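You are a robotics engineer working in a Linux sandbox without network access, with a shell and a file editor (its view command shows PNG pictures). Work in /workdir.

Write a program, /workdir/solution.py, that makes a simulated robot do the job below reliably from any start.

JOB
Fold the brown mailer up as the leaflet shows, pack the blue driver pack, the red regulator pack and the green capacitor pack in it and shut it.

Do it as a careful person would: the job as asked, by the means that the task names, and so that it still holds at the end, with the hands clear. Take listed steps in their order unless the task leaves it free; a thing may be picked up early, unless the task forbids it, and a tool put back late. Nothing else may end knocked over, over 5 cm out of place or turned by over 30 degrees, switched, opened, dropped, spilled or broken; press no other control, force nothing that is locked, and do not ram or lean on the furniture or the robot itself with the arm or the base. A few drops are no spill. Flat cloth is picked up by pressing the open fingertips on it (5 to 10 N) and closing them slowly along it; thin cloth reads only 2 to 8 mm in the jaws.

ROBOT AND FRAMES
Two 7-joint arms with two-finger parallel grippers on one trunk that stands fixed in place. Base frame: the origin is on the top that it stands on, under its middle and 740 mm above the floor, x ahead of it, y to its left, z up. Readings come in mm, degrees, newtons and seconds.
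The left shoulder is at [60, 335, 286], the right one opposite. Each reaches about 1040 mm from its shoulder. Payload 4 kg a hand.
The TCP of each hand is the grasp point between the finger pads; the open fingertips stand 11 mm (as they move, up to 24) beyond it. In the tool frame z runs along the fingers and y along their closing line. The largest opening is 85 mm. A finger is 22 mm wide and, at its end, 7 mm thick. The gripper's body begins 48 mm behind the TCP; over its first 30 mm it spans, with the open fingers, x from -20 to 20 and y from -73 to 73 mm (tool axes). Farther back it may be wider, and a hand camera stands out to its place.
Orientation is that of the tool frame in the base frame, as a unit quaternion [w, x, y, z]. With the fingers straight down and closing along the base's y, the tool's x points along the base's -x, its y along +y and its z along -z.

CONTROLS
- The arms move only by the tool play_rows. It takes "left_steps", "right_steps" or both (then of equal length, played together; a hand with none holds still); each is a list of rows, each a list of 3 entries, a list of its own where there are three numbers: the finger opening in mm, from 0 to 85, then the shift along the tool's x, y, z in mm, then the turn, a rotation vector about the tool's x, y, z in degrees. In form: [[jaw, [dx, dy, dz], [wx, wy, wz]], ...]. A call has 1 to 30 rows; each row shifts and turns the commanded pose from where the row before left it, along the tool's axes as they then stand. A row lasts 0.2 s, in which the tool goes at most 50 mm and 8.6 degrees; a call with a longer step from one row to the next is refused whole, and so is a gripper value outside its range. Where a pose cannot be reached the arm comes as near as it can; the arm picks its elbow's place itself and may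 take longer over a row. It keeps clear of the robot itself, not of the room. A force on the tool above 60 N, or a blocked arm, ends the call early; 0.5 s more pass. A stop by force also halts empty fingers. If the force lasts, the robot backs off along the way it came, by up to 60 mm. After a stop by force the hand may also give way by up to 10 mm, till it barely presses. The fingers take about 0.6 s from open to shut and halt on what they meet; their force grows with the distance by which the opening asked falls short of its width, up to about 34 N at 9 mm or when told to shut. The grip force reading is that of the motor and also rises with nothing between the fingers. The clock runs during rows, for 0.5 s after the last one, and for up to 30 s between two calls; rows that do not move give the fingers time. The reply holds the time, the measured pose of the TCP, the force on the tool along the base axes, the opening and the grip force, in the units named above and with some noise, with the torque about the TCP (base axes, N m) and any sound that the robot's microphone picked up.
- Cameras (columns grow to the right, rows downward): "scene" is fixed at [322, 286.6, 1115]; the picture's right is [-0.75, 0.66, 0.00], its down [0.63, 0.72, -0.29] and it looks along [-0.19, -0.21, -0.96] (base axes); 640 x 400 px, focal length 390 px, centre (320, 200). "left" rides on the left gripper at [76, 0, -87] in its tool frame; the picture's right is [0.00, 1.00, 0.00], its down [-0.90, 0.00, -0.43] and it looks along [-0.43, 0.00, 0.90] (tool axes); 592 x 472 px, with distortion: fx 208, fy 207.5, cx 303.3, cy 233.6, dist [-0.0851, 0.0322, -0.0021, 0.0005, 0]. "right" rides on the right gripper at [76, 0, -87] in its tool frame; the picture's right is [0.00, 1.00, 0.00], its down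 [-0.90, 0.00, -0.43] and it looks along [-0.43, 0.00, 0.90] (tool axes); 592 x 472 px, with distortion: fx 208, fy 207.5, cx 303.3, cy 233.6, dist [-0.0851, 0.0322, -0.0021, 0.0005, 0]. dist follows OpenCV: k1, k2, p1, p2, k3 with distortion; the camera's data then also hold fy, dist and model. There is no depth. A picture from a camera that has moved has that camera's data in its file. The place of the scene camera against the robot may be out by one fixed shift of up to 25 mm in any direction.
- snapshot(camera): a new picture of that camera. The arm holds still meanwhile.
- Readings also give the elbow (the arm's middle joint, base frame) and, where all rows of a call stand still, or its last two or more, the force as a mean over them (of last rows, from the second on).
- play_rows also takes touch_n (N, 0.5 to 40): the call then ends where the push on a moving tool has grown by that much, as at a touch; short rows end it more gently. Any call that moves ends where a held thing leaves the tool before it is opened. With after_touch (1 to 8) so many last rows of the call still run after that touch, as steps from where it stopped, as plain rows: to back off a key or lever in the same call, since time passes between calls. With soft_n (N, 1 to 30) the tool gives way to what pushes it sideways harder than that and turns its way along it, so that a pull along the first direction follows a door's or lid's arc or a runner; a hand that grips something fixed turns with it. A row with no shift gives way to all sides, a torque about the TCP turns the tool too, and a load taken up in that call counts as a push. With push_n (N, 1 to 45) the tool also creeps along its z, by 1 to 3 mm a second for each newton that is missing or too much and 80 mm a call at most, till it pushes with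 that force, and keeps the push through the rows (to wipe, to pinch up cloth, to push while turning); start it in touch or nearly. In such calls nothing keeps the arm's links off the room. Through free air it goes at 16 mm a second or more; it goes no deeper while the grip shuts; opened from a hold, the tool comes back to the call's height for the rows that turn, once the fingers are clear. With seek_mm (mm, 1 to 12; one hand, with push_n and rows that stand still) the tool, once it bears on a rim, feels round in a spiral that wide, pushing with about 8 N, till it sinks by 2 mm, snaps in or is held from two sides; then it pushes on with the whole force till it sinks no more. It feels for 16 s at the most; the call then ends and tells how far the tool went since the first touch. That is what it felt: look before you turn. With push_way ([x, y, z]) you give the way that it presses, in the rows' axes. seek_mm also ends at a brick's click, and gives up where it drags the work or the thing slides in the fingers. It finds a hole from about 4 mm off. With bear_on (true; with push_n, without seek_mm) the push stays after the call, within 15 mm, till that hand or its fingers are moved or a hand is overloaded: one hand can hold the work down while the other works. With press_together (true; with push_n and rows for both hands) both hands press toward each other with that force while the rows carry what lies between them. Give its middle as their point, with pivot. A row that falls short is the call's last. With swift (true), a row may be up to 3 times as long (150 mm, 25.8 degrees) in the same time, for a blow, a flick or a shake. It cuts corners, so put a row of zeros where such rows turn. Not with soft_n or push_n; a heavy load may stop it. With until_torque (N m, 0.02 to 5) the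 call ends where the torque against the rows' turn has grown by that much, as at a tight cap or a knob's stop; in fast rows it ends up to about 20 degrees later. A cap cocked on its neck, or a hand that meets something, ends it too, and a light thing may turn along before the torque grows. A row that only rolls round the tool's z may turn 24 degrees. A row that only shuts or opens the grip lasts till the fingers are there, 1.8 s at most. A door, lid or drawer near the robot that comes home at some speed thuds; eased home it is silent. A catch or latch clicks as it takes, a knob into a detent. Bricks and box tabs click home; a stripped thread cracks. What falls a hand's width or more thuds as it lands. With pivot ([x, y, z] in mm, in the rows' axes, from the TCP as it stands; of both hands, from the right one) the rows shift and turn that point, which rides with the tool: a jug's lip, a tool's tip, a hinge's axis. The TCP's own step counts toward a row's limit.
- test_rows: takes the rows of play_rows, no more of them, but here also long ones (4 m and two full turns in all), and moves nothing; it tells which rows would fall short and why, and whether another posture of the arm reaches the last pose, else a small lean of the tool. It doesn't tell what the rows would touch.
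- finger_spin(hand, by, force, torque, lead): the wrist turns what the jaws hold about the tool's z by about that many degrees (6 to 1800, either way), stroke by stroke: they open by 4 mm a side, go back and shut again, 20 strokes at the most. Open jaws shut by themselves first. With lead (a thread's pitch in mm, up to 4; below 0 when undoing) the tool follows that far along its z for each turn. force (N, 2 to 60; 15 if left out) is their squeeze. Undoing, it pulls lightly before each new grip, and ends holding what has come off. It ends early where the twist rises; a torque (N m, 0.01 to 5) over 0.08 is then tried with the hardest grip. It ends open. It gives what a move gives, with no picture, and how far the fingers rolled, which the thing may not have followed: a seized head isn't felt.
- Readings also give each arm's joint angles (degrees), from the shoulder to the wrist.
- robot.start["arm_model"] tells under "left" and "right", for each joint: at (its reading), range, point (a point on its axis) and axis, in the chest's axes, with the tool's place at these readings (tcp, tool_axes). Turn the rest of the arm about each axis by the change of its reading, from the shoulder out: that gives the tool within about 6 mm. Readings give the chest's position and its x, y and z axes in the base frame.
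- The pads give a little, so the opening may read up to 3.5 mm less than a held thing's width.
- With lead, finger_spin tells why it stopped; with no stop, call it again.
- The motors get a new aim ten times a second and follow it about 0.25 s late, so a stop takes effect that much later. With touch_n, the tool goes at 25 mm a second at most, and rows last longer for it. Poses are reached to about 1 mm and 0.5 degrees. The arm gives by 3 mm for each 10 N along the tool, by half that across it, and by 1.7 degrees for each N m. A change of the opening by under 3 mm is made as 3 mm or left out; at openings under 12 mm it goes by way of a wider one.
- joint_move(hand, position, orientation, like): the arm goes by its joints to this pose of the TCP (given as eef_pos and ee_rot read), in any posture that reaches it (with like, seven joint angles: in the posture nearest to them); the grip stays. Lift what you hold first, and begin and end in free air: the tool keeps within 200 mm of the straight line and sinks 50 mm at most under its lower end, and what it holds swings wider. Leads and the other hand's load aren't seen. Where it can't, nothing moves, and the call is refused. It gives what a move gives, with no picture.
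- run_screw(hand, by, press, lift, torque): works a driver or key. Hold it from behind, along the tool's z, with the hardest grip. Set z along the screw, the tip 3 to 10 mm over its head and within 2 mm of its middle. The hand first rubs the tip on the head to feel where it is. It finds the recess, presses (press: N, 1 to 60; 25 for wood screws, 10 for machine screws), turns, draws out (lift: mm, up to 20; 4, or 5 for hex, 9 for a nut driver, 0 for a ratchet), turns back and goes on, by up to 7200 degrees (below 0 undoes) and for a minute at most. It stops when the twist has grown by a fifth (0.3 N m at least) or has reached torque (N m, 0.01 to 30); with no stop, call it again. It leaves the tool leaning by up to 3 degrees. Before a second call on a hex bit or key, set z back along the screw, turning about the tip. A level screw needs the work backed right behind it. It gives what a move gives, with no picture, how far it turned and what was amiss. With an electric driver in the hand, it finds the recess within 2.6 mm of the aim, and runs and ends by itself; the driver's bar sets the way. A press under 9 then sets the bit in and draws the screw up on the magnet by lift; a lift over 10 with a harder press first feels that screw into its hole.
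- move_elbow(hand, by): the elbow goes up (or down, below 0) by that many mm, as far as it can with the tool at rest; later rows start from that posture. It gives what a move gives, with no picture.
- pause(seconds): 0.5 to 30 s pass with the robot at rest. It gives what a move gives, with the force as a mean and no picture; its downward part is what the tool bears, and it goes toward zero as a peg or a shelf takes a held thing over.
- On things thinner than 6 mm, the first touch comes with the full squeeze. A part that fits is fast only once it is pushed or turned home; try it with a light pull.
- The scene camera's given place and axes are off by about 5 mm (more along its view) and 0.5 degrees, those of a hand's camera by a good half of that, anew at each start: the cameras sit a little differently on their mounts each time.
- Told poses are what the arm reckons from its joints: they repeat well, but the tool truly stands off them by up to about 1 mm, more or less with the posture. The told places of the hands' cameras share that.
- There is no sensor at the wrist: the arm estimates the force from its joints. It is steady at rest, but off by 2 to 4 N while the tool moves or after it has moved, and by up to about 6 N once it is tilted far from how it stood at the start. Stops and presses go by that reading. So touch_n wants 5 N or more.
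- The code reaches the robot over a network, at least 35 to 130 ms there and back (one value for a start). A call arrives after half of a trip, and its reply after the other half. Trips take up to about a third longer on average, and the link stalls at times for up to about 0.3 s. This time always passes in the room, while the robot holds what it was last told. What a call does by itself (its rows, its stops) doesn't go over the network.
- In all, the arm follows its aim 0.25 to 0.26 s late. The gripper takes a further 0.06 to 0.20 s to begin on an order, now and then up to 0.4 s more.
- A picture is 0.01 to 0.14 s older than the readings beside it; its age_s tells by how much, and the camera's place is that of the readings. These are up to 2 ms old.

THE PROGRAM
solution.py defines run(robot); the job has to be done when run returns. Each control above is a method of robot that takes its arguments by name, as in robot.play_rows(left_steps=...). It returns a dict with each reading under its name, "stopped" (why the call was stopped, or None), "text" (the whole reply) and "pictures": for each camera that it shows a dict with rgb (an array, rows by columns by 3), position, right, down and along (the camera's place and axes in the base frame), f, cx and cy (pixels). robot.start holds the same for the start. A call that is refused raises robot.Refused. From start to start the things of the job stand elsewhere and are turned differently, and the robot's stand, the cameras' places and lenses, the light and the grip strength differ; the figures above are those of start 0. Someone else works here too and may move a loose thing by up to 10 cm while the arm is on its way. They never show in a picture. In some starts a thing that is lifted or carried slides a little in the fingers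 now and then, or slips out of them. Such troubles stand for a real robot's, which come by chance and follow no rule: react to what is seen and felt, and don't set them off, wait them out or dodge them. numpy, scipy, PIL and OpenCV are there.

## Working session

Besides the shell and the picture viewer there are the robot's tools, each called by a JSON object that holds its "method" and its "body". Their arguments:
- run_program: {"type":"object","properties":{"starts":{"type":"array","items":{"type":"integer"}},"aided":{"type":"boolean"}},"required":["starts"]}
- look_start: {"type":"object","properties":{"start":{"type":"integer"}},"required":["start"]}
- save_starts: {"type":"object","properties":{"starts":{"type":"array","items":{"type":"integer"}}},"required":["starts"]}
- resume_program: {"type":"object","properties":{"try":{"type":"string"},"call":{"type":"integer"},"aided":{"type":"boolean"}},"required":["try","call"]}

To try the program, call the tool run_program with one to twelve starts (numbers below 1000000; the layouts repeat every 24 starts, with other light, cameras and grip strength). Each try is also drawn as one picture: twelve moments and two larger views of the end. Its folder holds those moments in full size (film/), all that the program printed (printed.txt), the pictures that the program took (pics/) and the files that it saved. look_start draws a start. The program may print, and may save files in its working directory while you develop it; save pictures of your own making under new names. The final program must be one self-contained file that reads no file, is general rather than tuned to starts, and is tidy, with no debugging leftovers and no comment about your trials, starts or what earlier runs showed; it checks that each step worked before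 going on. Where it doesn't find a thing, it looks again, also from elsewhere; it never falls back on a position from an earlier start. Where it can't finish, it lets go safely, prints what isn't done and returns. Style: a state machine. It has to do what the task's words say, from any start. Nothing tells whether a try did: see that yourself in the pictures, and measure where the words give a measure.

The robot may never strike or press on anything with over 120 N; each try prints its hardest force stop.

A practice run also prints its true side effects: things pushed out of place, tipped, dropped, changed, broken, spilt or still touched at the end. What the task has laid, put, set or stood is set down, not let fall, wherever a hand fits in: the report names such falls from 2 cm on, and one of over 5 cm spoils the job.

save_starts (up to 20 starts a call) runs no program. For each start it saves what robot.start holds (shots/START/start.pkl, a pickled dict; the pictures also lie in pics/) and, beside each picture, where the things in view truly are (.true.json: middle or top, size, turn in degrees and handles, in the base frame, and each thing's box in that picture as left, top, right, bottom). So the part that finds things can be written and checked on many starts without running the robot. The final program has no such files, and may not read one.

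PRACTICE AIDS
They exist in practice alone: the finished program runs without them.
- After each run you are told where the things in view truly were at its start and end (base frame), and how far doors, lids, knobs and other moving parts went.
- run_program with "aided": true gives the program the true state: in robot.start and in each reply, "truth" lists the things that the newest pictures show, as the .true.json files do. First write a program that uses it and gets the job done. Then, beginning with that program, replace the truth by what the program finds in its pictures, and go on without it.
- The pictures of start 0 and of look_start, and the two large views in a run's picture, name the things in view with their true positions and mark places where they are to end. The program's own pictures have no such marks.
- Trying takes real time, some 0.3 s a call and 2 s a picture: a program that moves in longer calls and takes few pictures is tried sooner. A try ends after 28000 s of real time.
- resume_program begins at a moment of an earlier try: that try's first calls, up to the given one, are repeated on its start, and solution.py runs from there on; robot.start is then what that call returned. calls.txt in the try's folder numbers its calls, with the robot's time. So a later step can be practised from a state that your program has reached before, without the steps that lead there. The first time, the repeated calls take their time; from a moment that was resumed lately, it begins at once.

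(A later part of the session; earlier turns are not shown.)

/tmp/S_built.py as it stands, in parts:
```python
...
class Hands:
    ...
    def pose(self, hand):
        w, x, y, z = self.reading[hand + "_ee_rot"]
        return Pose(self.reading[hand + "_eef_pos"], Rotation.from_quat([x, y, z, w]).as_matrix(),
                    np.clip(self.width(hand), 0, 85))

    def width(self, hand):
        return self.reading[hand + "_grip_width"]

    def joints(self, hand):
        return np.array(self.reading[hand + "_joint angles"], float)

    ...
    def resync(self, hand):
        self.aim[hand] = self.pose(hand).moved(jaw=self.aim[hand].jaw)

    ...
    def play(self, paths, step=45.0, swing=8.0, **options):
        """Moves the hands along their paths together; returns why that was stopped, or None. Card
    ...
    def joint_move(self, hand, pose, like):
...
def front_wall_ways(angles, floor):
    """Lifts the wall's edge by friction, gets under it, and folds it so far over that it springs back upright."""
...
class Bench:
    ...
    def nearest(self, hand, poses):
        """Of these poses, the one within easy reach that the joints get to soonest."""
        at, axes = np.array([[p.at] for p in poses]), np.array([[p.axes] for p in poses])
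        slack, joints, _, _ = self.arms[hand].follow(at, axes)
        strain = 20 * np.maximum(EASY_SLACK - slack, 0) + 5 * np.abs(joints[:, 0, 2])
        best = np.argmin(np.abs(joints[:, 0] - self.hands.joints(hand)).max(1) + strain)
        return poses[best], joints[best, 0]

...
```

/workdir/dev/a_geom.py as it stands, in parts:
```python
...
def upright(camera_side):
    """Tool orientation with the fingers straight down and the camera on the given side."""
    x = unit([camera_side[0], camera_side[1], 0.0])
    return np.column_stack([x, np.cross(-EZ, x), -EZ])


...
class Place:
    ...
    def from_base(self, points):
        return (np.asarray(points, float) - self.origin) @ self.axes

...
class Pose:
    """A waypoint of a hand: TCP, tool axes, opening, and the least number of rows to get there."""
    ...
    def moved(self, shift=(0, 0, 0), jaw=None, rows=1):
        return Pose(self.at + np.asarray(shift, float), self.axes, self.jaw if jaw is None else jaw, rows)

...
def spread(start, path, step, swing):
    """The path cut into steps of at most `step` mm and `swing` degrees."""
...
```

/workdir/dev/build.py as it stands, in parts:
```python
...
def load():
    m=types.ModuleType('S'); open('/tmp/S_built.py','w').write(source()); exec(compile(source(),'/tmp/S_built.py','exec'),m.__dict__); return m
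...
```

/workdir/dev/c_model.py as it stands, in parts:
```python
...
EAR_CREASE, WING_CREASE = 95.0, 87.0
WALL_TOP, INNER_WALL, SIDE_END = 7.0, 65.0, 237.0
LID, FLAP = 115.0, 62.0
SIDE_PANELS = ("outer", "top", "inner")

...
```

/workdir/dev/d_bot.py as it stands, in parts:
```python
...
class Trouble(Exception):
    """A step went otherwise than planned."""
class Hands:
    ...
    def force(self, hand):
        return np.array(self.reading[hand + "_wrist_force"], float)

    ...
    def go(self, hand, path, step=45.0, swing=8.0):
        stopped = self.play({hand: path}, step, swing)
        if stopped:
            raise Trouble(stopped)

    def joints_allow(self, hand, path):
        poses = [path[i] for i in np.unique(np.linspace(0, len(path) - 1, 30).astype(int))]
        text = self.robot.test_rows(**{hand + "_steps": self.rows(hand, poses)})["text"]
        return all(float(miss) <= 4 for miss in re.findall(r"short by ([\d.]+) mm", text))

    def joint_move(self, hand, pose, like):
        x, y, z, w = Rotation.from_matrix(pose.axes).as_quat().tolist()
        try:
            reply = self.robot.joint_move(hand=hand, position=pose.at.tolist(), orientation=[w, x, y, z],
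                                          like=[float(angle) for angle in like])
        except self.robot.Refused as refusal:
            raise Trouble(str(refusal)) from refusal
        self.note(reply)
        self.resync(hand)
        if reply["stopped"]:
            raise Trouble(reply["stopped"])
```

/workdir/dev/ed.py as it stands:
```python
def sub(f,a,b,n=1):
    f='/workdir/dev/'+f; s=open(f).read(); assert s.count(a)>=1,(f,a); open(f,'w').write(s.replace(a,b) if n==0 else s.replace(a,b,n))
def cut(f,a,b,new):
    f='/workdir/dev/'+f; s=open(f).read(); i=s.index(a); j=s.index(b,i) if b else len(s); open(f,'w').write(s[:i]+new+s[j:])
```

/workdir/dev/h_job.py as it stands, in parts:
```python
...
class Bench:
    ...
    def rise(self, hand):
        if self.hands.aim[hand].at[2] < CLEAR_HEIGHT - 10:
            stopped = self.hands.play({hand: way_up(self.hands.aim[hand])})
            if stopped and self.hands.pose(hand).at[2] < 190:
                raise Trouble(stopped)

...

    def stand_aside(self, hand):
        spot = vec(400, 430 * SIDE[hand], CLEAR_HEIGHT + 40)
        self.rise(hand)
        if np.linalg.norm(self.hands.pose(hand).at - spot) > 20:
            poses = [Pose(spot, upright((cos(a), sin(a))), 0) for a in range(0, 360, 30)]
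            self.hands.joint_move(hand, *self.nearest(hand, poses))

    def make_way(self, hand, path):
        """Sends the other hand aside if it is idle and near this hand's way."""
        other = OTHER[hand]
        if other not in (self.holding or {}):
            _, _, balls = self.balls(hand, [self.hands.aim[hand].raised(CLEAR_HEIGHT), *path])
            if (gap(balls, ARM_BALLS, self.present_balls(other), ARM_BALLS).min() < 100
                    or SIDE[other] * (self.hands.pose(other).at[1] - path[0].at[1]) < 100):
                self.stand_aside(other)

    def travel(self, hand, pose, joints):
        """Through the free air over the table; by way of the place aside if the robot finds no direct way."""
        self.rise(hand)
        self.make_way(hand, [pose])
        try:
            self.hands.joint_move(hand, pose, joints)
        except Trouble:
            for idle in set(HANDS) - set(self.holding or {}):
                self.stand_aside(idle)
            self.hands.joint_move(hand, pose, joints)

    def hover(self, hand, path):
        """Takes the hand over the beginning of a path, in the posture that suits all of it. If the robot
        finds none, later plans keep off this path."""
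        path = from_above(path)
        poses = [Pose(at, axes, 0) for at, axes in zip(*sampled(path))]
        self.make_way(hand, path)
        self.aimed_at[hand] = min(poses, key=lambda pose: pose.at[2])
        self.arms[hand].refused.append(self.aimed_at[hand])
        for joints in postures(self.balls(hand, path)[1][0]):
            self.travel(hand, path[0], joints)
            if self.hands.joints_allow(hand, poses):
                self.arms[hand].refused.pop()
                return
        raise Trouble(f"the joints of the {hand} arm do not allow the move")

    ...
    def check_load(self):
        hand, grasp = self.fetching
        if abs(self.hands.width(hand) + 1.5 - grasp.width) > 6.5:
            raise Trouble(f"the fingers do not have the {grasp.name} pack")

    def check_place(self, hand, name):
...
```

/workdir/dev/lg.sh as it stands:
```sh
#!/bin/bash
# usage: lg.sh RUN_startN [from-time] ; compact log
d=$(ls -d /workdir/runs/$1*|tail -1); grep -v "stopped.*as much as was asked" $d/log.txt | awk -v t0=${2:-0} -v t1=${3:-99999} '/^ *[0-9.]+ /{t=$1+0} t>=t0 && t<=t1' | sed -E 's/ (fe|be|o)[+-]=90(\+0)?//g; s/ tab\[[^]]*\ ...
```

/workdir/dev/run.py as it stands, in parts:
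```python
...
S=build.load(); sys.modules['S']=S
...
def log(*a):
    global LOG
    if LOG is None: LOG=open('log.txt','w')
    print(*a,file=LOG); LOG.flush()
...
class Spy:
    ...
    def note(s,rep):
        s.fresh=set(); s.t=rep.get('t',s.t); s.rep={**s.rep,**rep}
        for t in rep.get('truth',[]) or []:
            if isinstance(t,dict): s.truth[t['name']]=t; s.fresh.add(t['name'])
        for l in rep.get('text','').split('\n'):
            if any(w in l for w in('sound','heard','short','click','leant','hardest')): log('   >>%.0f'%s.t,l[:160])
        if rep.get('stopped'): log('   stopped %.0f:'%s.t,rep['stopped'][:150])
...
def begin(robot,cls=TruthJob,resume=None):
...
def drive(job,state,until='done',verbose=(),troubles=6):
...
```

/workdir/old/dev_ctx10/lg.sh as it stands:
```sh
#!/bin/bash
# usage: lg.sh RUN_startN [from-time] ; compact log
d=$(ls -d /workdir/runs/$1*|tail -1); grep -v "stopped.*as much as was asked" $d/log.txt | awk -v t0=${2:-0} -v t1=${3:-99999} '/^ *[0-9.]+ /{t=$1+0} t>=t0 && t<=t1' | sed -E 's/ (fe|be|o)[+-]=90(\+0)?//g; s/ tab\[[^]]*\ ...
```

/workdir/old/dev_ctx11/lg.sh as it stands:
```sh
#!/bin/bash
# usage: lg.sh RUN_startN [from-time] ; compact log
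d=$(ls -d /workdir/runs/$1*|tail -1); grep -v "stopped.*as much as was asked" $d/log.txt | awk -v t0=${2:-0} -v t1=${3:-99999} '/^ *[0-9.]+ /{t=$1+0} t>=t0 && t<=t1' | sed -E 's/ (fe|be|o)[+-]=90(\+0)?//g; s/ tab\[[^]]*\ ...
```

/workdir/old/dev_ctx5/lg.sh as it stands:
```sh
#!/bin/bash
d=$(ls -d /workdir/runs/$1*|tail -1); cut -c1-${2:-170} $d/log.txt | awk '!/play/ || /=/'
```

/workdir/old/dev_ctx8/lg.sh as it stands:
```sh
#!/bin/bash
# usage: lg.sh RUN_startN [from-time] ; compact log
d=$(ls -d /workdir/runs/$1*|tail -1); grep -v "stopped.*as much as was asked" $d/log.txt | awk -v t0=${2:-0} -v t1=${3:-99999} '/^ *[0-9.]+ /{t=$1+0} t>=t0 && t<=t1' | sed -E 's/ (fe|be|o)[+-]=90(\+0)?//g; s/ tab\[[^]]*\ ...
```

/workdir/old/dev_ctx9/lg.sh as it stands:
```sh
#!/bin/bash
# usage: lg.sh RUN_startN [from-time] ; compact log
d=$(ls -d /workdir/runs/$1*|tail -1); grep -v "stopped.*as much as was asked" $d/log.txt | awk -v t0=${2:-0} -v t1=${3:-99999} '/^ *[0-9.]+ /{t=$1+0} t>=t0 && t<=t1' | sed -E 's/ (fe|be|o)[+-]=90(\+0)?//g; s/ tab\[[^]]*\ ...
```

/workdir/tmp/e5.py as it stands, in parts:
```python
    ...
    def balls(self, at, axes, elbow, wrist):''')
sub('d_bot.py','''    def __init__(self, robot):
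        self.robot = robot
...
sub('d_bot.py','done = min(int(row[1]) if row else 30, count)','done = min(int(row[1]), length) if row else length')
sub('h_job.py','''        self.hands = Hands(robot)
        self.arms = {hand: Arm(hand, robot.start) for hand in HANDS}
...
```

View /workdir/runs/072_start246/film.png

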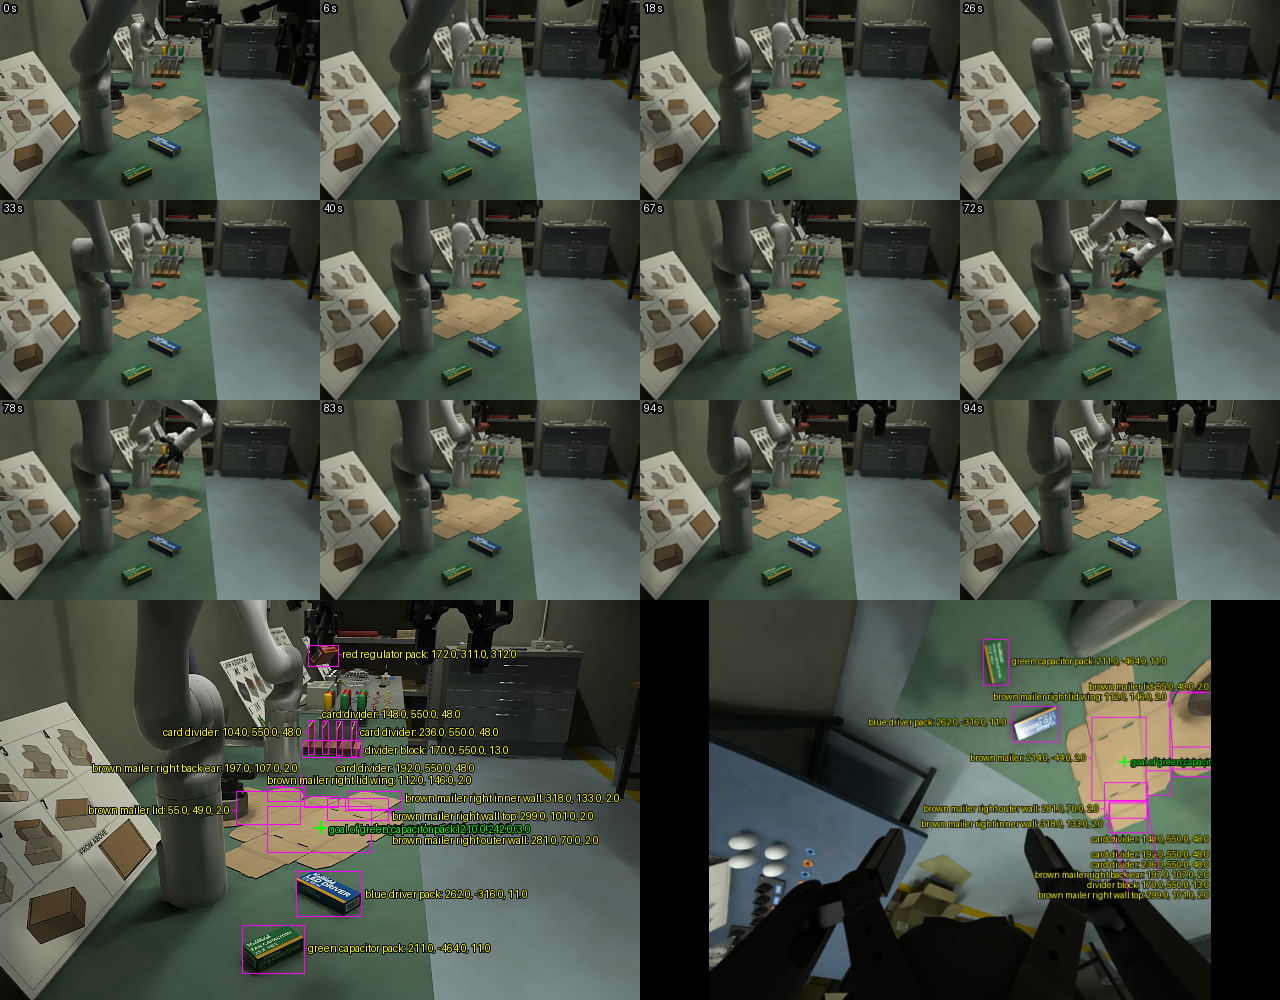

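```bash
cd /workdir; cat > tmp/j.py <<'E'
import sys,pickle,glob; sys.path.insert(0,'/workdir/dev')
from run import *
for f in sys.argv[1:]:
    for g in sorted(glob.glob(f)):
        if 'state' in g: d,key,aim,state,truth,R=pickle.load(open(g,'rb'))
        else: R=pickle.load(open(g,'rb'))['reading']
        print(g.split('/')[-1])
        for h in S.HANDS:
            w,x,y,z=R[h+'_ee_rot']; A=S.Rotation.from_quat([x,y,z,w]).as_matrix()
            print('   ',h,np.array(R[h+'_eef_pos']),'cam',np.round(A[:,0],1).tolist(),'z',np.round(A[:,2],1).tolist(),np.array(R[h+'_joint angles']))
E
dev/py tmp/j.py 'runs/072_start246/pic_007*' 'runs/072_start246/state_0087*'; W=260 dev/lg.sh 072_start243 100 720; dev/py tmp/j.py 'runs/072_start243/state_01*' 'runs/072_start243/state_05*'
```

```text
pic_0070.8_left.pkl
    left [166. 311. 135.] cam [-0.7, 0.2, 0.7] z [-0.7, 0.3, -0.7] [-117.  -60. -100.  127.  -25.   81. -116.]
    right [ 290. -110.  470.] cam [-0.0, -1.0, -0.0] z [-0.0, 0.0, -1.0] [  49.    2.    6.   75.   -0.  104. -134.]
pic_0074.8_left.pkl
    left [168. 312.  26.] cam [-0.7, 0.2, 0.7] z [-0.7, 0.3, -0.7] [-123.  -73. -114.  128.  -42.   72. -113.]
    right [ 290. -110.  470.] cam [-0.0, -1.0, -0.0] z [-0.0, 0.0, -1.0] [  49.    2.    6.   75.   -0.  104. -134.]
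state_0087.2.pkl
    left [169. 312. 330.] cam [-0.9, 0.4, 0.0] z [0.0, 0.0, -1.0] [-154.   29. -168.  121.    6.   87. -176.]
    right [ 400. -430.  370.] cam [-0.9, -0.5, -0.0] z [-0.0, 0.0, -1.0] [ -14.    6.    3.   89.   -0.   86. -133.]
123.0 == front_wall  |283,-148,2 y123 t0| F=88 fe-=-21 fe+=-21
   plan 1s: ('way 5 by right', [(['left'], '(283.9, -88.5, 190.4)')], [])
   test [ 57.  44.  -1.  36.   1. 100.  -1.] left hand would fall short: row 3 (row 3: joint 6 at its end (1 is at the shoulder); short by 10.0 mm and 2.0 degrees; another posture of the arm reaches the last pose)
   test [ 57.  44.  -1.  36.   1. 100.  -1.] left hand would fall short: row 3 (row 3: joint 6 at its end (1 is at the shoulder); short by 10.0 mm and 2.0 degrees; another posture of the arm reaches the last pose)
   refused joint_move it found no way there; nothing moved
   refused joint_move it found no way there; nothing moved
!! Trouble with the back wall: it found no way there; nothing moved
135.9 == recover  |283,-148,2 y123 t0| 
   inspect 2 views 0s (+0.9 -0.1 -0.0) sup0.98/526 
140.8 == back_wall  |283,-148,2 y123 t0| F=88 fe-=-21 fe+=-21
   plan 1s: ('way 6 by right', [(['left'], '(283.9, -88.1, 190.5)')], [])
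   inspect 2 views 1s (+0.8 -0.0 +0.3) sup0.95/456 B=70+0 L=-20+1
227.3 == back_wall  |279,-87,2 y-170 t0| F=88 B=70 L=-20 T=1 fe-=-20 fe+=-20 w+=1
   plan 1s: ('way 1 by right', [(['left'], '(279.8, -107.0, 152.8)')], [])
   inspect 2 views 1s (+0.2 +0.9 -0.3) sup0.98/447 be-=84-1
296.6 == ears  |279,-106,2 y153 t0| F=88 B=61 L=-20 T=1 be-=84 fe+=-20 i+=1 
   plan 1s: ('way 0 by left', [(['right'], '(339.2, -105.1, 70.2)')], [])
   inspect 2 views 1s (+0.5 -0.4 -0.3) sup0.99/486 fe+=89+0 be+=88+1
376.3 == ears  |340,-104,2 y70 t0| F=88 B=59 L=-20 T=1 be-=84 fe+=89 be+=88 i+=1 
   plan 0s: ('way 1 by left', [], [])
   >>421 heard: click, click
   inspect 2 views 2s (-0.9 +0.5 +0.0) sup0.98/432 F=88-1 B=89+1 t+=85+5 i+=94-4
445.0 == ears  |341,-102,2 y71 t0| F=88 B=89 L=-20 T=1 be-=84 t+=85 i+=94 
   plan 1s: ('way 0 by right', [(['left'], '(360.1, -101.5, 86.0)')], [])
   >>491 heard: click, click
   inspect 2 views 2s (+2.2 +0.1 -0.7) sup0.97/362 F=89+1 B=89-1 t-=90+0 i-=90+0 t+=85+5 i+=94-4
514.2 == ears  |355,-101,2 y86 t0| F=89 B=89 L=-19 T=1 t-=90 i-=90 t+=85 i+=94 
   plan 1s: ('way 2 by right', [], [])
   refused joint_move it found no way there; nothing moved
   refused joint_move it found no way there; nothing moved
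   pick 521 red right awk 33 w 46.0 (+1.3 +0.2 +0.8) > (+1.3 +0.2 +0.8) w85.2
!! Trouble with packing: it found no way there; nothing moved
521.4 == recover  |355,-101,2 y86 t0| 
   inspect 2 views 0s (+2.6 +0.6 -0.7) sup0.97/349 t+=85+5 i+=94-4
533.1 == packs  |355,-101,2 y86 t0| F=89 B=89 L=-19 T=1 t-=90 i-=90 t+=85 i+=94 
   plan 1s: ('way 0 by right', [], [])
   refused joint_move it found no way there; nothing moved
   refused joint_move it found no way there; nothing moved
   pick 541 red right awk 20 w 46.0 (+0.2 +1.8 -1.0) > (+0.2 +1.8 -1.0) w85.2
!! Trouble with packing: it found no way there; nothing moved
541.2 == recover  |355,-101,2 y86 t0| 
   inspect 2 views 0s (+2.2 +0.5 -0.7) sup0.97/344 t+=85+5 i+=94-4
553.1 == packs  |355,-101,2 y86 t0| F=89 B=89 L=-19 T=1 t-=90 i-=90 t+=85 i+=94 
   plan 1s: ('way 0 by left', [], [])
   far elbow 568 joint_move left [-115.  391.  664.] sw -1
   pick 579 red left awk 33 w 46.0 (+0.6 +5.0 +0.9) > (+3.3 +2.6 +0.7) w46.0
   confirm 587 (+2.2 +0.5 -0.7) > (+2.4 -1.2 -1.0) 
   inspect 2 views 0s (+2.7 -0.4 +0.2) sup0.96/365 t+=85+5 i+=94-4 red(-172.7 +422.6 +10.7)
   packed red True [-32.  13.  14.] y-89 t 0
602.5 == packs  |358,-109,2 y83 t0| F=89 B=89 L=-19 T=1 t-=90 i-=90 t+=85 i+=94 
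   plan 0s: ('way 2 by right', [], [])
   pick 619 green right awk 33 w 36.0 (-0.2 -1.3 -0.7) > (-1.5 -1.3 -0.4) w35.2
   inspect 2 views 0s (+2.7 -0.4 +0.2) sup0.96/375 t+=85+5 i+=94-4 green(-210.5 -475.3 +32.6)
   packed green True [27. 11. 14.] y91 t 0
650.2 == packs  |358,-109,2 y83 t0| F=89 B=89 L=-19 T=1 t-=90 i-=90 t+=85 i+=94 
   plan 0s: ('way 0 by right', [], [])
   pick 663 blue right awk 20 w 40.0 (+0.1 -0.1 +0.1) > (-0.5 +0.2 +0.2) w39.2
   inspect 2 views 0s (+2.7 -0.6 +0.3) sup0.97/374 t+=85+5 i+=94-4 blue(-137.5 -327.8 -83.8)
   packed blue True [-1. -7. 36.] y180 t 0
687.7 == packs  |358,-109,2 y83 t0| F=89 B=89 L=-19 T=1 t-=90 i-=90 t+=85 i+=94 
   plan 1s: ('way 3 by left', [(['right'], '(340.7, -149.6, 68.3)')], [])
   inspect 2 views 1s (+2.0 -0.5 +0.1) sup0.95/336 T=65+0 t+=85+5 i+=94-4
state_0123.0.pkl
    left [250.   9. 351.] cam [0.9, -0.5, 0.1] z [-0.1, -0.3, -0.9] [ 33.   1. -13. 101. -18.  69. -10.]
    right [ 240. -273.  364.] cam [1.0, 0.0, -0.1] z [-0.1, 0.3, -0.9] [-10. -14.   1. 111. -17.  92.  12.]
state_0135.9.pkl
    left [400. 430. 370.] cam [1.0, -0.0, -0.0] z [0.0, 0.0, -1.0] [-14.   6.   3.  89.  -0.  85.  17.]
    right [ 400. -430.  370.] cam [1.0, 0.0, 0.0] z [0.0, 0.0, -1.0] [-12.   6.   5.  89.  -1.  86.  17.]
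state_0140.8.pkl
    left [315.  45. 333.] cam [0.0, -0.9, 0.3] z [-0.1, -0.3, -0.9] [ 29.   5.  -5. 100. -19.  70.  62.]
    right [ 241. -272.  364.] cam [1.0, 0.0, -0.1] z [-0.1, 0.3, -0.9] [-10. -14.   1. 111. -17.  92.  12.]
state_0514.2.pkl
    left [389.  93. 334.] cam [0.0, -0.9, 0.3] z [-0.1, -0.3, -0.9] [ 22.  10.   1.  93. -20.  75.  74.]
    right [ 314. -224.  364.] cam [1.0, 0.0, -0.1] z [-0.1, 0.3, -0.9] [  2.  -4.   0. 103. -19.  86.   1.]
state_0521.4.pkl
    left [401. 430. 370.] cam [-0.0, -1.0, 0.0] z [-0.0, 0.0, -1.0] [-12.   6.   6.  89.  -0.  86. 108.]
    right [ 400. -431.  370.] cam [1.0, -0.0, 0.0] z [0.0, 0.0, -1.0] [-17.   6.  -0.  89.  -0.  86.  17.]
state_0533.1.pkl
    left [217. 479. 334.] cam [0.0, -0.9, 0.3] z [-0.1, -0.3, -0.9] [-43.   2.   9. 104.  -6.  94. 143.]
    right [217.  91. 334.] cam [0.0, 0.9, 0.3] z [-0.1, 0.3, -0.9] [ 54.  10.  -5.  94. -17.  64.  37.]
state_0541.2.pkl
    left [400. 430. 370.] cam [-0.5, -0.9, 0.0] z [-0.0, -0.0, -1.0] [-18.   6.  -1.  89.   0.  86. 137.]
    right [ 400. -430.  371.] cam [1.0, -0.0, -0.0] z [0.0, 0.0, -1.0] [-13.   6.   4.  89.  -1.  86.  17.]
state_0553.1.pkl
    left [217. 480. 334.] cam [0.0, -0.9, 0.3] z [-0.1, -0.3, -0.9] [-40.   2.  12. 104.  -6.  94. 143.]
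    right [216.  91. 334.] cam [0.0, 0.9, 0.3] z [-0.1, 0.3, -0.9] [ 54.  10.  -5.  94. -17.  64.  37.]
```

```bash
cd /workdir; W=260 dev/lg.sh 072_start249 0 190; W=260 dev/lg.sh 072_start238 0 100;  W=260 dev/lg.sh 072_start238 600 1000; grep -c "refused" runs/0[5-7]*/log.txt | grep -v ":0"
```

```text
  0.0 == survey  |163,-75,2 y55 t0| 
   survey (+0.5 +0.6 -0.4) red(-0.1 +0.7 -0.1) green(-0.1 +0.2 +0.4) blue(+1.0 -0.1 -0.4) far 740.0
 45.1 == make_room  |163,-75,2 y55 t0| 
   plan 0s: ('way 0 by right', [], [])
   >>75 stops so far: 1, the hardest at 60 N
   stopped 75: stopped in row 14 (left hand): the force on the tool passed its limit at 60 N (the readings are from after the stop)
!! Trouble with the front wall: stopped in row 14 (left hand): the force on the tool passed its limit at 60 N (the readings are from after the stop)
 75.3 == recover L[24 48 28] F[-0 0 4] g0 |164,-75,2 y55 t0| 
   >>78 stops so far: 1, the hardest at 60 N
   >>88 stops so far: 1, the hardest at 60 N
   >>101 stops so far: 1, the hardest at 60 N
   >>103 stops so far: 1, the hardest at 60 N
   inspect 2 views 0s (+0.5 -0.0 -0.5) sup0.99/450 
102.8 == front_wall  |164,-75,2 y55 t0| 
   plan 0s: ('way 2 by right', [], [])
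   >>106 stops so far: 1, the hardest at 60 N
   >>108 stops so far: 1, the hardest at 60 N
   >>112 stops so far: 1, the hardest at 60 N
   >>121 stops so far: 1, the hardest at 60 N
   >>123 stops so far: 1, the hardest at 60 N
   >>125 stops so far: 1, the hardest at 60 N
   >>131 stops so far: 1, the hardest at 60 N
   >>138 stops so far: 1, the hardest at 60 N
   >>145 stops so far: 1, the hardest at 60 N
   >>147 stops so far: 1, the hardest at 60 N
   >>149 stops so far: 1, the hardest at 60 N
   >>152 stops so far: 1, the hardest at 60 N
   >>154 stops so far: 1, the hardest at 60 N
   >>157 stops so far: 1, the hardest at 60 N
   >>167 stops so far: 1, the hardest at 60 N
   >>168 stops so far: 1, the hardest at 60 N
   >>170 stops so far: 1, the hardest at 60 N
   inspect 2 views 2s (+0.0 +0.8 +0.0) sup0.99/488 F=92+0 fe-=-33+0 fe+=-33+0
170.4 == front_wall  |167,-78,2 y54 t0| F=92 fe-=-33 fe+=-33
   plan 1s: ('way 1 by left', [(['right'], '(327.0, -77.2, 1.5)')], [])
   >>176 stops so far: 1, the hardest at 60 N
   >>182 stops so far: 1, the hardest at 60 N
   >>184 stops so far: 1, the hardest at 60 N
   >>188 stops so far: 1, the hardest at 60 N
   >>193 stops so far: 1, the hardest at 60 N
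   >>200 stops so far: 1, the hardest at 60 N
   >>202 stops so far: 1, the hardest at 60 N
   >>204 stops so far: 1, the hardest at 60 N
   >>206 stops so far: 1, the hardest at 60 N
   >>208 stops so far: 1, the hardest at 60 N
   >>212 stops so far: 1, the hardest at 60 N
   >>218 stops so far: 1, the hardest at 60 N
   >>220 stops so far: 1, the hardest at 60 N
   >>222 stops so far: 1, the hardest at 60 N
   >>229 stops so far: 1, the hardest at 60 N
   >>235 stops so far: 1, the hardest at 60 N
   >>242 stops so far: 1, the hardest at 60 N
   >>247 stops so far: 1, the hardest at 60 N
   >>249 stops so far: 1, the hardest at 60 N
   >>250 stops so far: 1, the hardest at 60 N
   >>253 stops so far: 1, the hardest at 60 N
   >>260 stops so far: 1, the hardest at 60 N
   >>265 stops so far: 1, the hardest at 60 N
   >>267 stops so far: 1, the hardest at 60 N
   >>268 stops so far: 1, the hardest at 60 N
   inspect 2 views 1s (-0.1 +0.2 +0.1) sup0.96/490 B=70+0 L=-19-0
  0.0 == survey  |196,-93,2 y76 t0| 
!! Trouble with finding the things: the blue pack is not to be seen
 45.0 == recover  |196,-93,2 y76 t0| 
   survey (-0.7 +0.7 -0.5) red(-0.1 +1.0 +0.3) green(-1.8 +0.7 +1.2) blue(+0.4 +0.4 +0.8) far 645.0
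 94.1 == make_room  |196,-93,2 y76 t0| 
   far elbow 113 play_rows right [ 143. -626.  573.] sw -17
   far elbow 116 play_rows right [ 156. -648.  544.] sw -17
   far elbow 118 play_rows right [ 156. -647.  545.] sw -17
   pick 118 green right awk 45 w 70.0 (-1.8 -0.3 +0.2) > (-1.2 -0.2 +0.5) w68.9
   far elbow 129 play_rows right [ 251. -639.  498.] sw -25
621.5 == ears  |238,51,2 y68 t0| F=88 B=88 L=-20 T=1 be-=87 t+=90 i+=90 
   plan 1s: ('way 1 by right', [(['left'], '(256.5, -8.8, 97.8)')], [])
   >>670 heard: click, click
   inspect 2 views 2s (+0.2 +0.5 -0.1) sup0.97/366 F=89+1 B=89-0 t-=89+1 i-=90-0
698.1 == ears  |256,-9,2 y97 t0| F=89 B=89 L=-20 T=1 t-=89 i-=90 t+=90 i+=90 
   plan 1s: ('way 0 by left', [(['right'], '(256.2, -68.5, 96.9)')], [])
   pick 739 red left awk 33 w 46.0 (-0.4 +2.6 -0.6) > (-0.7 +0.5 -0.7) w46.0
   >>748 heard: thud
   stopped 748: stopped in row 12 (left hand): the held thing left the tool
!! Trouble with packing: stopped in row 12 (left hand): the held thing left the tool
747.8 == recover L[160 -35 133] F[0 3 -1] g23 |257,-67,2 y97 t0| 
!! Trouble with packing: the pack did not get down to its place
757.8 == recover L[238 149 30] F[-0 1 -0] g0 |257,-67,2 y97 t0| 
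   inspect 2 views 0s (+0.4 -0.2 -0.3) sup0.97/357  red(-149.3 +45.5 -2.0)
787.9 == packs  |257,-67,2 y97 t0| F=89 B=89 L=-20 T=1 t-=89 i-=90 t+=90 i+=90 
   plan 1s: ('way 1 by right', [(['right'], '(257.4, -87.2, 96.7)')], [])
   pick 823 red right awk 0 w 46.0 (-0.4 -0.7 -0.7) > (-1.6 -0.7 +0.2) w46.0
   inspect 2 views 0s (+0.6 +1.1 +0.1) sup0.96/361  red(-25.6 +227.3 -4.8)
   packed red True [-33.   8.  14.] y-90 t 0
846.1 == packs  |257,-90,2 y96 t0| F=89 B=89 L=-20 T=1 t-=89 i-=90 t+=90 i+=90 
   plan 0s: ('way 0 by right', [], [])
   pick 864 green right awk 0 w 36.0 (-1.8 -0.1 +0.4) > (-1.0 -0.0 -0.0) w35.3
   inspect 2 views 0s (+0.4 +1.1 +0.1) sup0.97/360  green(-5.0 -476.0 +52.0)
   packed green True [26. 10. 14.] y91 t 0
893.2 == packs  |257,-90,2 y96 t0| F=89 B=89 L=-20 T=1 t-=89 i-=90 t+=90 i+=90 
   plan 0s: ('way 4 by right', [], [])
   pick 908 blue right awk 33 w 40.0 (-0.6 -0.2 -0.1) > (-0.4 +0.2 -0.1) w39.3
   confirm 918 (+0.4 +1.1 +0.1) > (+0.4 +1.1 +0.1) kept
   inspect 2 views 0s (+0.6 +1.2 +0.2) sup0.97/353  blue(-146.4 -419.8 +53.9)
   packed blue True [-1. -8. 36.] y180 t 0
936.2 == packs  |257,-90,2 y96 t0| F=89 B=89 L=-20 T=1 t-=89 i-=90 t+=90 i+=90 
   plan 1s: ('way 15 by right', [(['left'], '(217.6, -108.8, 126.2)')], [])
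   far elbow 1000 joint_move right [ -94. -305.  677.] sw -2
   far elbow 1003 play_rows right [ -93. -305.  677.] sw -2
   inspect 2 views 1s (-1.2 +0.4 +0.1) sup0.98/305 T=64-0
runs/050_start123/log.txt:6
runs/050_start142/log.txt:1
runs/055_start147/log.txt:2
runs/055_start149/log.txt:2
runs/056_start176/log.txt:1
runs/071_start232/log.txt:2
runs/071_start242/log.txt:1
runs/072_start243/log.txt:6
runs/072_start246/log.txt:14
```

```bash
cd /workdir; dev/py - <<'E'
import pickle
s=pickle.load(open('/workdir/shots/6/start.pkl','rb')); print(s['arm_model']['left']['range'])
E
cat > solution.py <<'F'
import sys; sys.path.insert(0,'/workdir/dev')
from run import *
def run(robot):
    job,state,spy=begin(robot,resume='072_start246')
    H=job.hands; h='left'
    def show(tag): log(tag,H.pose(h).at,H.joints(h),'w',H.width(h))
    def jm(tag,pose,like):
        x,y,z,w=S.Rotation.from_matrix(pose.axes).as_quat().tolist()
        k={} if like is None else {'like':[float(a) for a in like]}
        try: H.note(spy.joint_move(hand=h,position=pose.at.tolist(),orientation=[w,x,y,z],**k)); H.resync(h); show('OK '+tag); return True
        except robot.Refused as e: log('   no',tag,like); return False
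    show('start')
    spot=S.vec(400,430,370)
    poses=[S.Pose(spot,S.upright((S.cos(a),S.sin(a))),0) for a in range(0,360,30)]
    for d in (0,40,40,40,40,40):
        if d:
            log('play',H.play({h:[H.aim[h].moved((d,0,0))]})); show('out')
        p,like=job.nearest(h,poses)
        if jm('aside like',p,like): return
        p,like=job.nearest(h,[H.aim[h]])
        if jm('same place like',p,like): return
    p,like=job.nearest(h,poses)
    jm('aside free',p,None)
F
sed -n 20,40p runs/072_start249/calls.txt | tr '\n' ';'
```

```text
[[-175.0, 175.0], [-126.0, 126.0], [-175.0, 175.0], [2.0, 145.0], [-175.0, 175.0], [-117.0, 117.0], [-175.0, 175.0]]
20 27.0 s play_rows;21 27.1 s snapshot;22 29.4 s play_rows;23 29.5 s snapshot;24 31.7 s play_rows;25 31.8 s snapshot;26 34.7 s joint_move;27 38.1 s joint_move;28 38.2 s snapshot;29 40.4 s play_rows;30 40.5 s snapshot;31 42.7 s play_rows;32 42.8 s snapshot;33 45.1 s play_rows;34 45.2 s snapshot;35 55.0 s joint_move;36 69.3 s joint_move;37 69.4 s test_rows;38 69.5 s snapshot;39 71.7 s play_rows;40 75.3 s play_rows;
```

{"method": "resume_program", "body": {"try": "072_start246", "call": 47, "aided": true}}

```text
start 246: the program ran to its end; ended at 96 s after 8 calls; force stops 0; side effects: spares regulator is still touched; picture: runs/073_start246/film.png
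truly, at the start (base frame, mm): brown mailer middle [214.0, -44.0, 2.0], turned 60.0 degrees; blue driver pack middle [262.0, -316.0, 11.0], turned -36.0 degrees; brown mailer inside top [210.0, -42.0, 3.0], turned 60.0 degrees; red regulator pack middle [159.0, 314.0, 11.0], turned 70.0 degrees; green capacitor pack middle [211.0, -464.0, 11.0], turned 47.0 degrees; brown mailer right front ear middle [354.0, 14.0, 2.0], turned to -0.0 degrees (shut 90.0, open 0.0); brown mailer front wall middle [293.0, -91.0, 2.0], turned to 0.0 degrees (shut 90.0, open 0.0); brown mailer right outer wall middle [281.0, 70.0, 2.0], turned to -0.0 degrees (shut 90.0, open 0.0); brown mailer right wall top middle [299.0, 101.0, 2.0], turned to 0.0 degrees (shut 90.0, open 0.0); brown mailer right inner wall middle [318.0, 133.0, 2.0], turned to 0.0 degrees (shut 90.0, open 0.0); brown mailer right back ear middle [197.0, 107.0, 2.0], turned to 0.0 degrees (shut 90.0, open 0.0); brown mailer left front ear middle [231.0, -195.0, 2.0], turned to -0.0 degrees (shut 90.0, open 0.0); brown mailer back wall middle [134.0, 3.0, 2.0], turned to -0.0 degrees (shut 90.0, open 0.0); brown mailer left outer wall middle [147.0, -158.0, 2.0], turned to -0.0 degrees (shut 90.0, open 0.0); brown mailer right lid wing middle [112.0, 146.0, 2.0], turned to 0.0 degrees (shut 90.0, open 0.0); brown mailer left wall top middle [128.0, -190.0, 2.0], turned to 0.0 degrees (shut 90.0, open 0.0)
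truly, at the end (base frame, mm): brown mailer middle [214.0, -44.0, 2.0], turned 60.0 degrees; blue driver pack middle [262.0, -316.0, 11.0], turned -36.0 degrees; brown mailer inside top [210.0, -42.0, 3.0], turned 60.0 degrees; red regulator pack middle [252.0, 311.0, 312.0], turned 69.0 degrees; green capacitor pack middle [211.0, -464.0, 11.0], turned 47.0 degrees; card divider middle [236.0, 550.0, 48.0], turned 90.0 degrees; card divider middle [192.0, 550.0, 48.0], turned 90.0 degrees; brown mailer right inner wall middle [318.0, 133.0, 2.0], turned to 0.0 degrees (shut 90.0, open 0.0); card divider middle [148.0, 550.0, 48.0], turned 90.0 degrees; brown mailer right back ear middle [197.0, 107.0, 2.0], turned to 0.0 degrees (shut 90.0, open 0.0); brown mailer right lid wing middle [112.0, 146.0, 2.0], turned to 0.0 degrees (shut 90.0, open 0.0); brown mailer right wall top middle [299.0, 101.0, 2.0], turned to 0.0 degrees (shut 90.0, open 0.0); card divider middle [104.0, 550.0, 48.0], turned 90.0 degrees; divider block middle [170.0, 550.0, 13.0], turned 90.0 degrees; brown mailer right outer wall middle [281.0, 70.0, 2.0], turned to -0.0 degrees (shut 90.0, open 0.0)
truly, parts that move: brown mailer right front ear turns from 90 (shut) to 0 (open) degrees: -0 at the start, -0 to -0 on the way, -0 at the end; brown mailer front wall turns from 90 (shut) to 0 (open) degrees: 0 at the start, 0 to 0 on the way, 0 at the end; brown mailer right outer wall turns from 90 (shut) to 0 (open) degrees: -0 at the start, -0 to -0 on the way, -0 at the end; brown mailer right wall top turns from 90 (shut) to 0 (open) degrees: 0 at the start, 0 to 0 on the way, 0 at the end; brown mailer right inner wall turns from 90 (shut) to 0 (open) degrees: 0 at the start, 0 to 0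 on the way, 0 at the end; brown mailer right back ear turns from 90 (shut) to 0 (open) degrees: 0 at the start, 0 to 0 on the way, 0 at the end; brown mailer left front ear turns from 90 (shut) to 0 (open) degrees: -0 at the start, -0 to -0 on the way, -0 at the end; brown mailer back wall turns from 90 (shut) to 0 (open) degrees: -0 at the start, -0 to -0 on the way, -0 at the end
```

```bash
cd /workdir; cat runs/073*/log.txt
```

```text
resume /workdir/runs/072_start246/state_0087.2.pkl 87.1
start [169. 312. 330.] [-154.   29. -168.  121.    6.   87. -176.] w 74.8
   refused joint_move it found no way there; nothing moved
   no aside like [-16.   6.   0.  89.   0.  85. -14.]
   refused joint_move it found no way there; nothing moved
   no same place like [ -33.  -32.  -16.  122.   -9.   90. -140.]
   far elbow 88 play_rows left [-92. 389. 674.] sw 7
play None
out [209. 312. 329.] [-152.   23. -164.  119.    6.   84. -173.] w 74.8
   refused joint_move it found no way there; nothing moved
   no aside like [-16.   6.   0.  89.   0.  85. -14.]
   refused joint_move it found no way there; nothing moved
   no same place like [ -43.  -28.  -25.  119.  -11.   87. -138.]
play None
out [249. 312. 330.] [-149.   17. -158.  115.    7.   81. -171.] w 74.8
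   refused joint_move it found no way there; nothing moved
   no aside like [-16.   6.   0.  89.   0.  85. -14.]
OK same place like [249. 312. 330.] [ -55.  -23.  -36.  115.  -13.   84. -137.] w 74.8
```

```bash
cd /workdir; cp -r dev old/dev_ctx12; python3 - <<'E'
import sys; sys.path.insert(0,'dev')
from ed import *
cut('d_bot.py','    def joint_move(self',None,'''    def joint_move(self, hand, pose, like):
        """Says whether the robot found a way to the pose."""
        x, y, z, w = Rotation.from_matrix(pose.axes).as_quat().tolist()
        try:
            reply = self.robot.joint_move(hand=hand, position=pose.at.tolist(), orientation=[w, x, y, z],
                                          like=[float(angle) for angle in like])
        except self.robot.Refused:
            return False
        self.note(reply)
        self.resync(hand)
        if reply["stopped"]:
            raise Trouble(reply["stopped"])
        return True
''')
cut('h_job.py','    def stand_aside(self','    def make_way(self','''    def stand_aside(self, hand):
        """A hand that is hemmed in by the robot first comes straight forward, where its arm can unwind."""
        spot = vec(400, 430 * SIDE[hand], CLEAR_HEIGHT + 40)
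        poses = [Pose(spot, upright((cos(a), sin(a))), 0) for a in range(0, 360, 30)]
        self.rise(hand)
        aim = self.hands.aim[hand]
        if np.linalg.norm(aim.at - spot) > 20 and not self.hands.joint_move(hand, *self.nearest(hand, poses)):
            self.hands.play({hand: [aim.moved(max(330 - aim.at[0], 0) * EX)]})
            for goals in ([self.hands.aim[hand]], poses):
                self.hands.joint_move(hand, *self.nearest(hand, goals))

''')
cut('h_job.py','    def travel(self','    def hover(self','''    def travel(self, hand, pose, joints):
        """Through the free air over the table, by way of the place aside if need be; says whether it got there."""
        self.rise(hand)
        self.make_way(hand, [pose])
        if self.hands.joint_move(hand, pose, joints):
            return True
        for idle in (OTHER[hand], hand):
            if idle not in (self.holding or {}):
                self.stand_aside(idle)
        return self.hands.joint_move(hand, pose, joints)

''')
sub('h_job.py','''            self.travel(hand, path[0], joints)
            if self.hands.joints_allow(hand, poses):
''','''            if self.travel(hand, path[0], joints) and self.hands.joints_allow(hand, poses):
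''')
sub('h_job.py','''        hand, grasp = self.fetching
        if self.hands.width(hand) > 8:
''','''        hand, grasp = self.fetching
        self.hands.play({hand: [self.hands.aim[hand].moved(jaw=0, rows=6)]})
        if self.hands.width(hand) > 8:
''')
sub('c_model.py','''WALL_TOP, INNER_WALL, SIDE_END = 7.0, 65.0, 237.0
LID, FLAP = 115.0, 62.0
''','')
sub('run.py',"'click','leant','hardest')","'click','leant')")
E
grep -n "WALL_TOP\|INNER_WALL\|SIDE_END\|\bLID\b\|\bFLAP\b" dev/*.py | head
cat > solution.py <<'F'
import sys; sys.path.insert(0,'/workdir/dev')
from run import *
def run(robot):
    if robot.start['t']>80:
        job,state,spy=begin(robot,resume='072_start246')
        job.hands.laden=True
        drive(job,state,until='front_wall'); return
    job,state,spy=begin(robot,resume='072_start249')
    H=job.hands; h='left'
    for k in S.HANDS: H.aim[k]=H.pose(k)
    ways=S.front_wall_ways(job.angles,-1); path=job.place.poses(ways[0].holds[0])
    def show(tag): log(tag,job.place.from_base(H.aim[h].at),np.round(job.place.from_base(H.pose(h).at),1).tolist(),'F',H.force(h)@job.place.axes,H.joints(h),'w',H.width(h))
    show('start')
    H.go(h,path[:2],12); show('near')
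    for p in S.spread(path[1],path[2:],3,8):
        s=H.play({h:[p]}); show('row')
        if s: break
F
```

```text
(no output)
```

{"method": "resume_program", "body": {"try": "072_start246", "call": 47, "aided": true}}

```text
start 246: the program ran to its end; ended at 217 s after 49 calls; force stops 0; side effects: none; picture: runs/074_start246/film.png
truly, at the start (base frame, mm): brown mailer middle [214.0, -44.0, 2.0], turned 60.0 degrees; blue driver pack middle [262.0, -316.0, 11.0], turned -36.0 degrees; brown mailer inside top [210.0, -42.0, 3.0], turned 60.0 degrees; red regulator pack middle [159.0, 314.0, 11.0], turned 70.0 degrees; green capacitor pack middle [211.0, -464.0, 11.0], turned 47.0 degrees; brown mailer right front ear middle [354.0, 14.0, 2.0], turned to -0.0 degrees (shut 90.0, open 0.0); brown mailer front wall middle [293.0, -91.0, 2.0], turned to 0.0 degrees (shut 90.0, open 0.0); brown mailer right outer wall middle [281.0, 70.0, 2.0], turned to -0.0 degrees (shut 90.0, open 0.0); brown mailer right wall top middle [299.0, 101.0, 2.0], turned to 0.0 degrees (shut 90.0, open 0.0); brown mailer right inner wall middle [318.0, 133.0, 2.0], turned to 0.0 degrees (shut 90.0, open 0.0); brown mailer right back ear middle [197.0, 107.0, 2.0], turned to 0.0 degrees (shut 90.0, open 0.0); brown mailer left front ear middle [231.0, -195.0, 2.0], turned to -0.0 degrees (shut 90.0, open 0.0); brown mailer back wall middle [134.0, 3.0, 2.0], turned to -0.0 degrees (shut 90.0, open 0.0); brown mailer left outer wall middle [147.0, -158.0, 2.0], turned to -0.0 degrees (shut 90.0, open 0.0); brown mailer right lid wing middle [112.0, 146.0, 2.0], turned to 0.0 degrees (shut 90.0, open 0.0); brown mailer left wall top middle [128.0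, -190.0, 2.0], turned to 0.0 degrees (shut 90.0, open 0.0)
truly, at the end (base frame, mm): brown mailer middle [214.0, -44.0, 2.0], turned 60.0 degrees; blue driver pack middle [262.0, -316.0, 11.0], turned -36.0 degrees; brown mailer inside top [210.0, -42.0, 3.0], turned 60.0 degrees; red regulator pack middle [361.0, 482.0, 11.0], turned 60.0 degrees; green capacitor pack middle [211.0, -464.0, 11.0], turned 47.0 degrees; card divider middle [236.0, 550.0, 48.0], turned 90.0 degrees; card divider middle [192.0, 550.0, 48.0], turned 90.0 degrees; card divider middle [148.0, 550.0, 48.0], turned 90.0 degrees; divider block middle [170.0, 550.0, 13.0], turned 90.0 degrees; card divider middle [104.0, 550.0, 48.0], turned 90.0 degrees
truly, parts that move: brown mailer right front ear turns from 90 (shut) to 0 (open) degrees: -0 at the start, -0 to -0 on the way, -0 at the end; brown mailer front wall turns from 90 (shut) to 0 (open) degrees: 0 at the start, 0 to 0 on the way, 0 at the end; brown mailer right outer wall turns from 90 (shut) to 0 (open) degrees: -0 at the start, -0 to -0 on the way, -0 at the end; brown mailer right wall top turns from 90 (shut) to 0 (open) degrees: 0 at the start, 0 to 0 on the way, 0 at the end; brown mailer right inner wall turns from 90 (shut) to 0 (open) degrees: 0 at the start, 0 to 0 on the way, 0 at the end; brown mailer right back ear turns from 90 (shut) to 0 (open) degrees: 0 at the start, 0 to 0 on the way, 0 at the end; brown mailer left front ear turns from 90 (shut) to 0 (open) degrees: -0 at the start, -0 to -0 on the way, -0 at the end; brown mailer back wall turns from 90 (shut) to 0 (open) degrees: -0 at the start, -0 to -0 on the way, -0 at the end
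```

{"method": "resume_program", "body": {"try": "072_start249", "call": 39, "aided": true}}

```text
start 249: the program ran to its end; ended at 82 s after 11 calls; force stops 1, the hardest at 60 N; side effects: spares box is still touched; picture: runs/075_start249/film.png
truly, at the start (base frame, mm): brown mailer middle [163.0, -75.0, 2.0], turned 55.0 degrees; blue driver pack middle [269.0, -309.0, 11.0], turned -85.0 degrees; brown mailer inside top [160.0, -72.0, 3.0], turned 55.0 degrees; red regulator pack middle [214.0, 319.0, 11.0], turned -162.0 degrees; green capacitor pack middle [188.0, -354.0, 11.0], turned -173.0 degrees; brown mailer right front ear middle [308.0, -29.0, 2.0], turned to -0.0 degrees (shut 90.0, open 0.0); brown mailer right outer wall middle [240.0, 33.0, 2.0], turned to -0.0 degrees (shut 90.0, open 0.0); brown mailer right wall top middle [261.0, 63.0, 2.0], turned to 0.0 degrees (shut 90.0, open 0.0); brown mailer front wall middle [238.0, -128.0, 2.0], turned to 0.0 degrees (shut 90.0, open 0.0); brown mailer right inner wall middle [282.0, 93.0, 2.0], turned to 0.0 degrees (shut 90.0, open 0.0); brown mailer right back ear middle [159.0, 77.0, 2.0], turned to 0.0 degrees (shut 90.0, open 0.0); brown mailer left front ear middle [167.0, -226.0, 2.0], turned to -0.0 degrees (shut 90.0, open 0.0); brown mailer back wall middle [88.0, -21.0, 2.0], turned to -0.0 degrees (shut 90.0, open 0.0)
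truly, at the end (base frame, mm): brown mailer middle [165.0, -75.0, 2.0], turned 55.0 degrees; blue driver pack middle [269.0, -309.0, 11.0], turned -85.0 degrees; brown mailer inside top [161.0, -73.0, 3.0], turned 55.0 degrees; red regulator pack middle [214.0, 319.0, 11.0], turned -162.0 degrees; green capacitor pack middle [188.0, -354.0, 11.0], turned -173.0 degrees; brown mailer back wall middle [89.0, -21.0, 2.0], turned to 0.0 degrees (shut 90.0, open 0.0); brown mailer right back ear middle [161.0, 76.0, 2.0], turned to 0.1 degrees (shut 90.0, open 0.0); brown mailer right outer wall middle [241.0, 32.0, 2.0], turned to 0.1 degrees (shut 90.0, open 0.0); brown mailer lid middle [15.0, 31.0, 2.0], turned to -0.0 degrees (shut 90.0, open 0.0); brown mailer front wall middle [240.0, -129.0, 2.0], turned to 0.0 degrees (shut 90.0, open 0.0); brown mailer right wall top middle [262.0, 62.0, 2.0], turned to -0.0 degrees (shut 90.0, open 0.0); brown mailer left back ear middle [20.0, -121.0, 2.0], turned to 0.0 degrees (shut 90.0, open 0.0); brown mailer right lid wing middle [80.0, 123.0, 2.0], turned to 0.0 degrees (shut 90.0, open 0.0); brown mailer left outer wall middle [88.0, -183.0, 2.0], turned to 0.0 degrees (shut 90.0, open 0.0); brown mailer right front ear middle [309.0, -29.0, 2.0], turned to 0.0 degrees (shut 90.0, open 0.0); brown mailer right inner wall middle [284.0, 92.0, 2.0], turned to -0.0 degrees (shut 90.0, open 0.0)
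truly, parts that move: brown mailer right front ear turns from 90 (shut) to 0 (open) degrees: -0 at the start, -0 to -0 on the way, 0 at the end; brown mailer right outer wall turns from 90 (shut) to 0 (open) degrees: -0 at the start, -0 to 0.1 on the way, 0.1 at the end; brown mailer right wall top turns from 90 (shut) to 0 (open) degrees: 0 at the start, 0 to 0 on the way, -0 at the end; brown mailer front wall turns from 90 (shut) to 0 (open) degrees: 0 at the start, 0 to 0 on the way, 0 at the end; brown mailer right inner wall turns from 90 (shut) to 0 (open) degrees: 0 at the start, 0 to 0 on the way, -0 at the end; brown mailer right back ear turns from 90 (shut) to 0 (open) degrees: 0 at the start, 0 to 0.1 on the way, 0.1 at the end; brown mailer left front ear turns from 90 (shut) to 0 (open) degrees: -0 at the start, -0 to -0 on the way, -0 at the end; brown mailer back wall turns from 90 (shut) to 0 (open) degrees: -0 at the start, -0 to -0 on the way, 0 at the end
```

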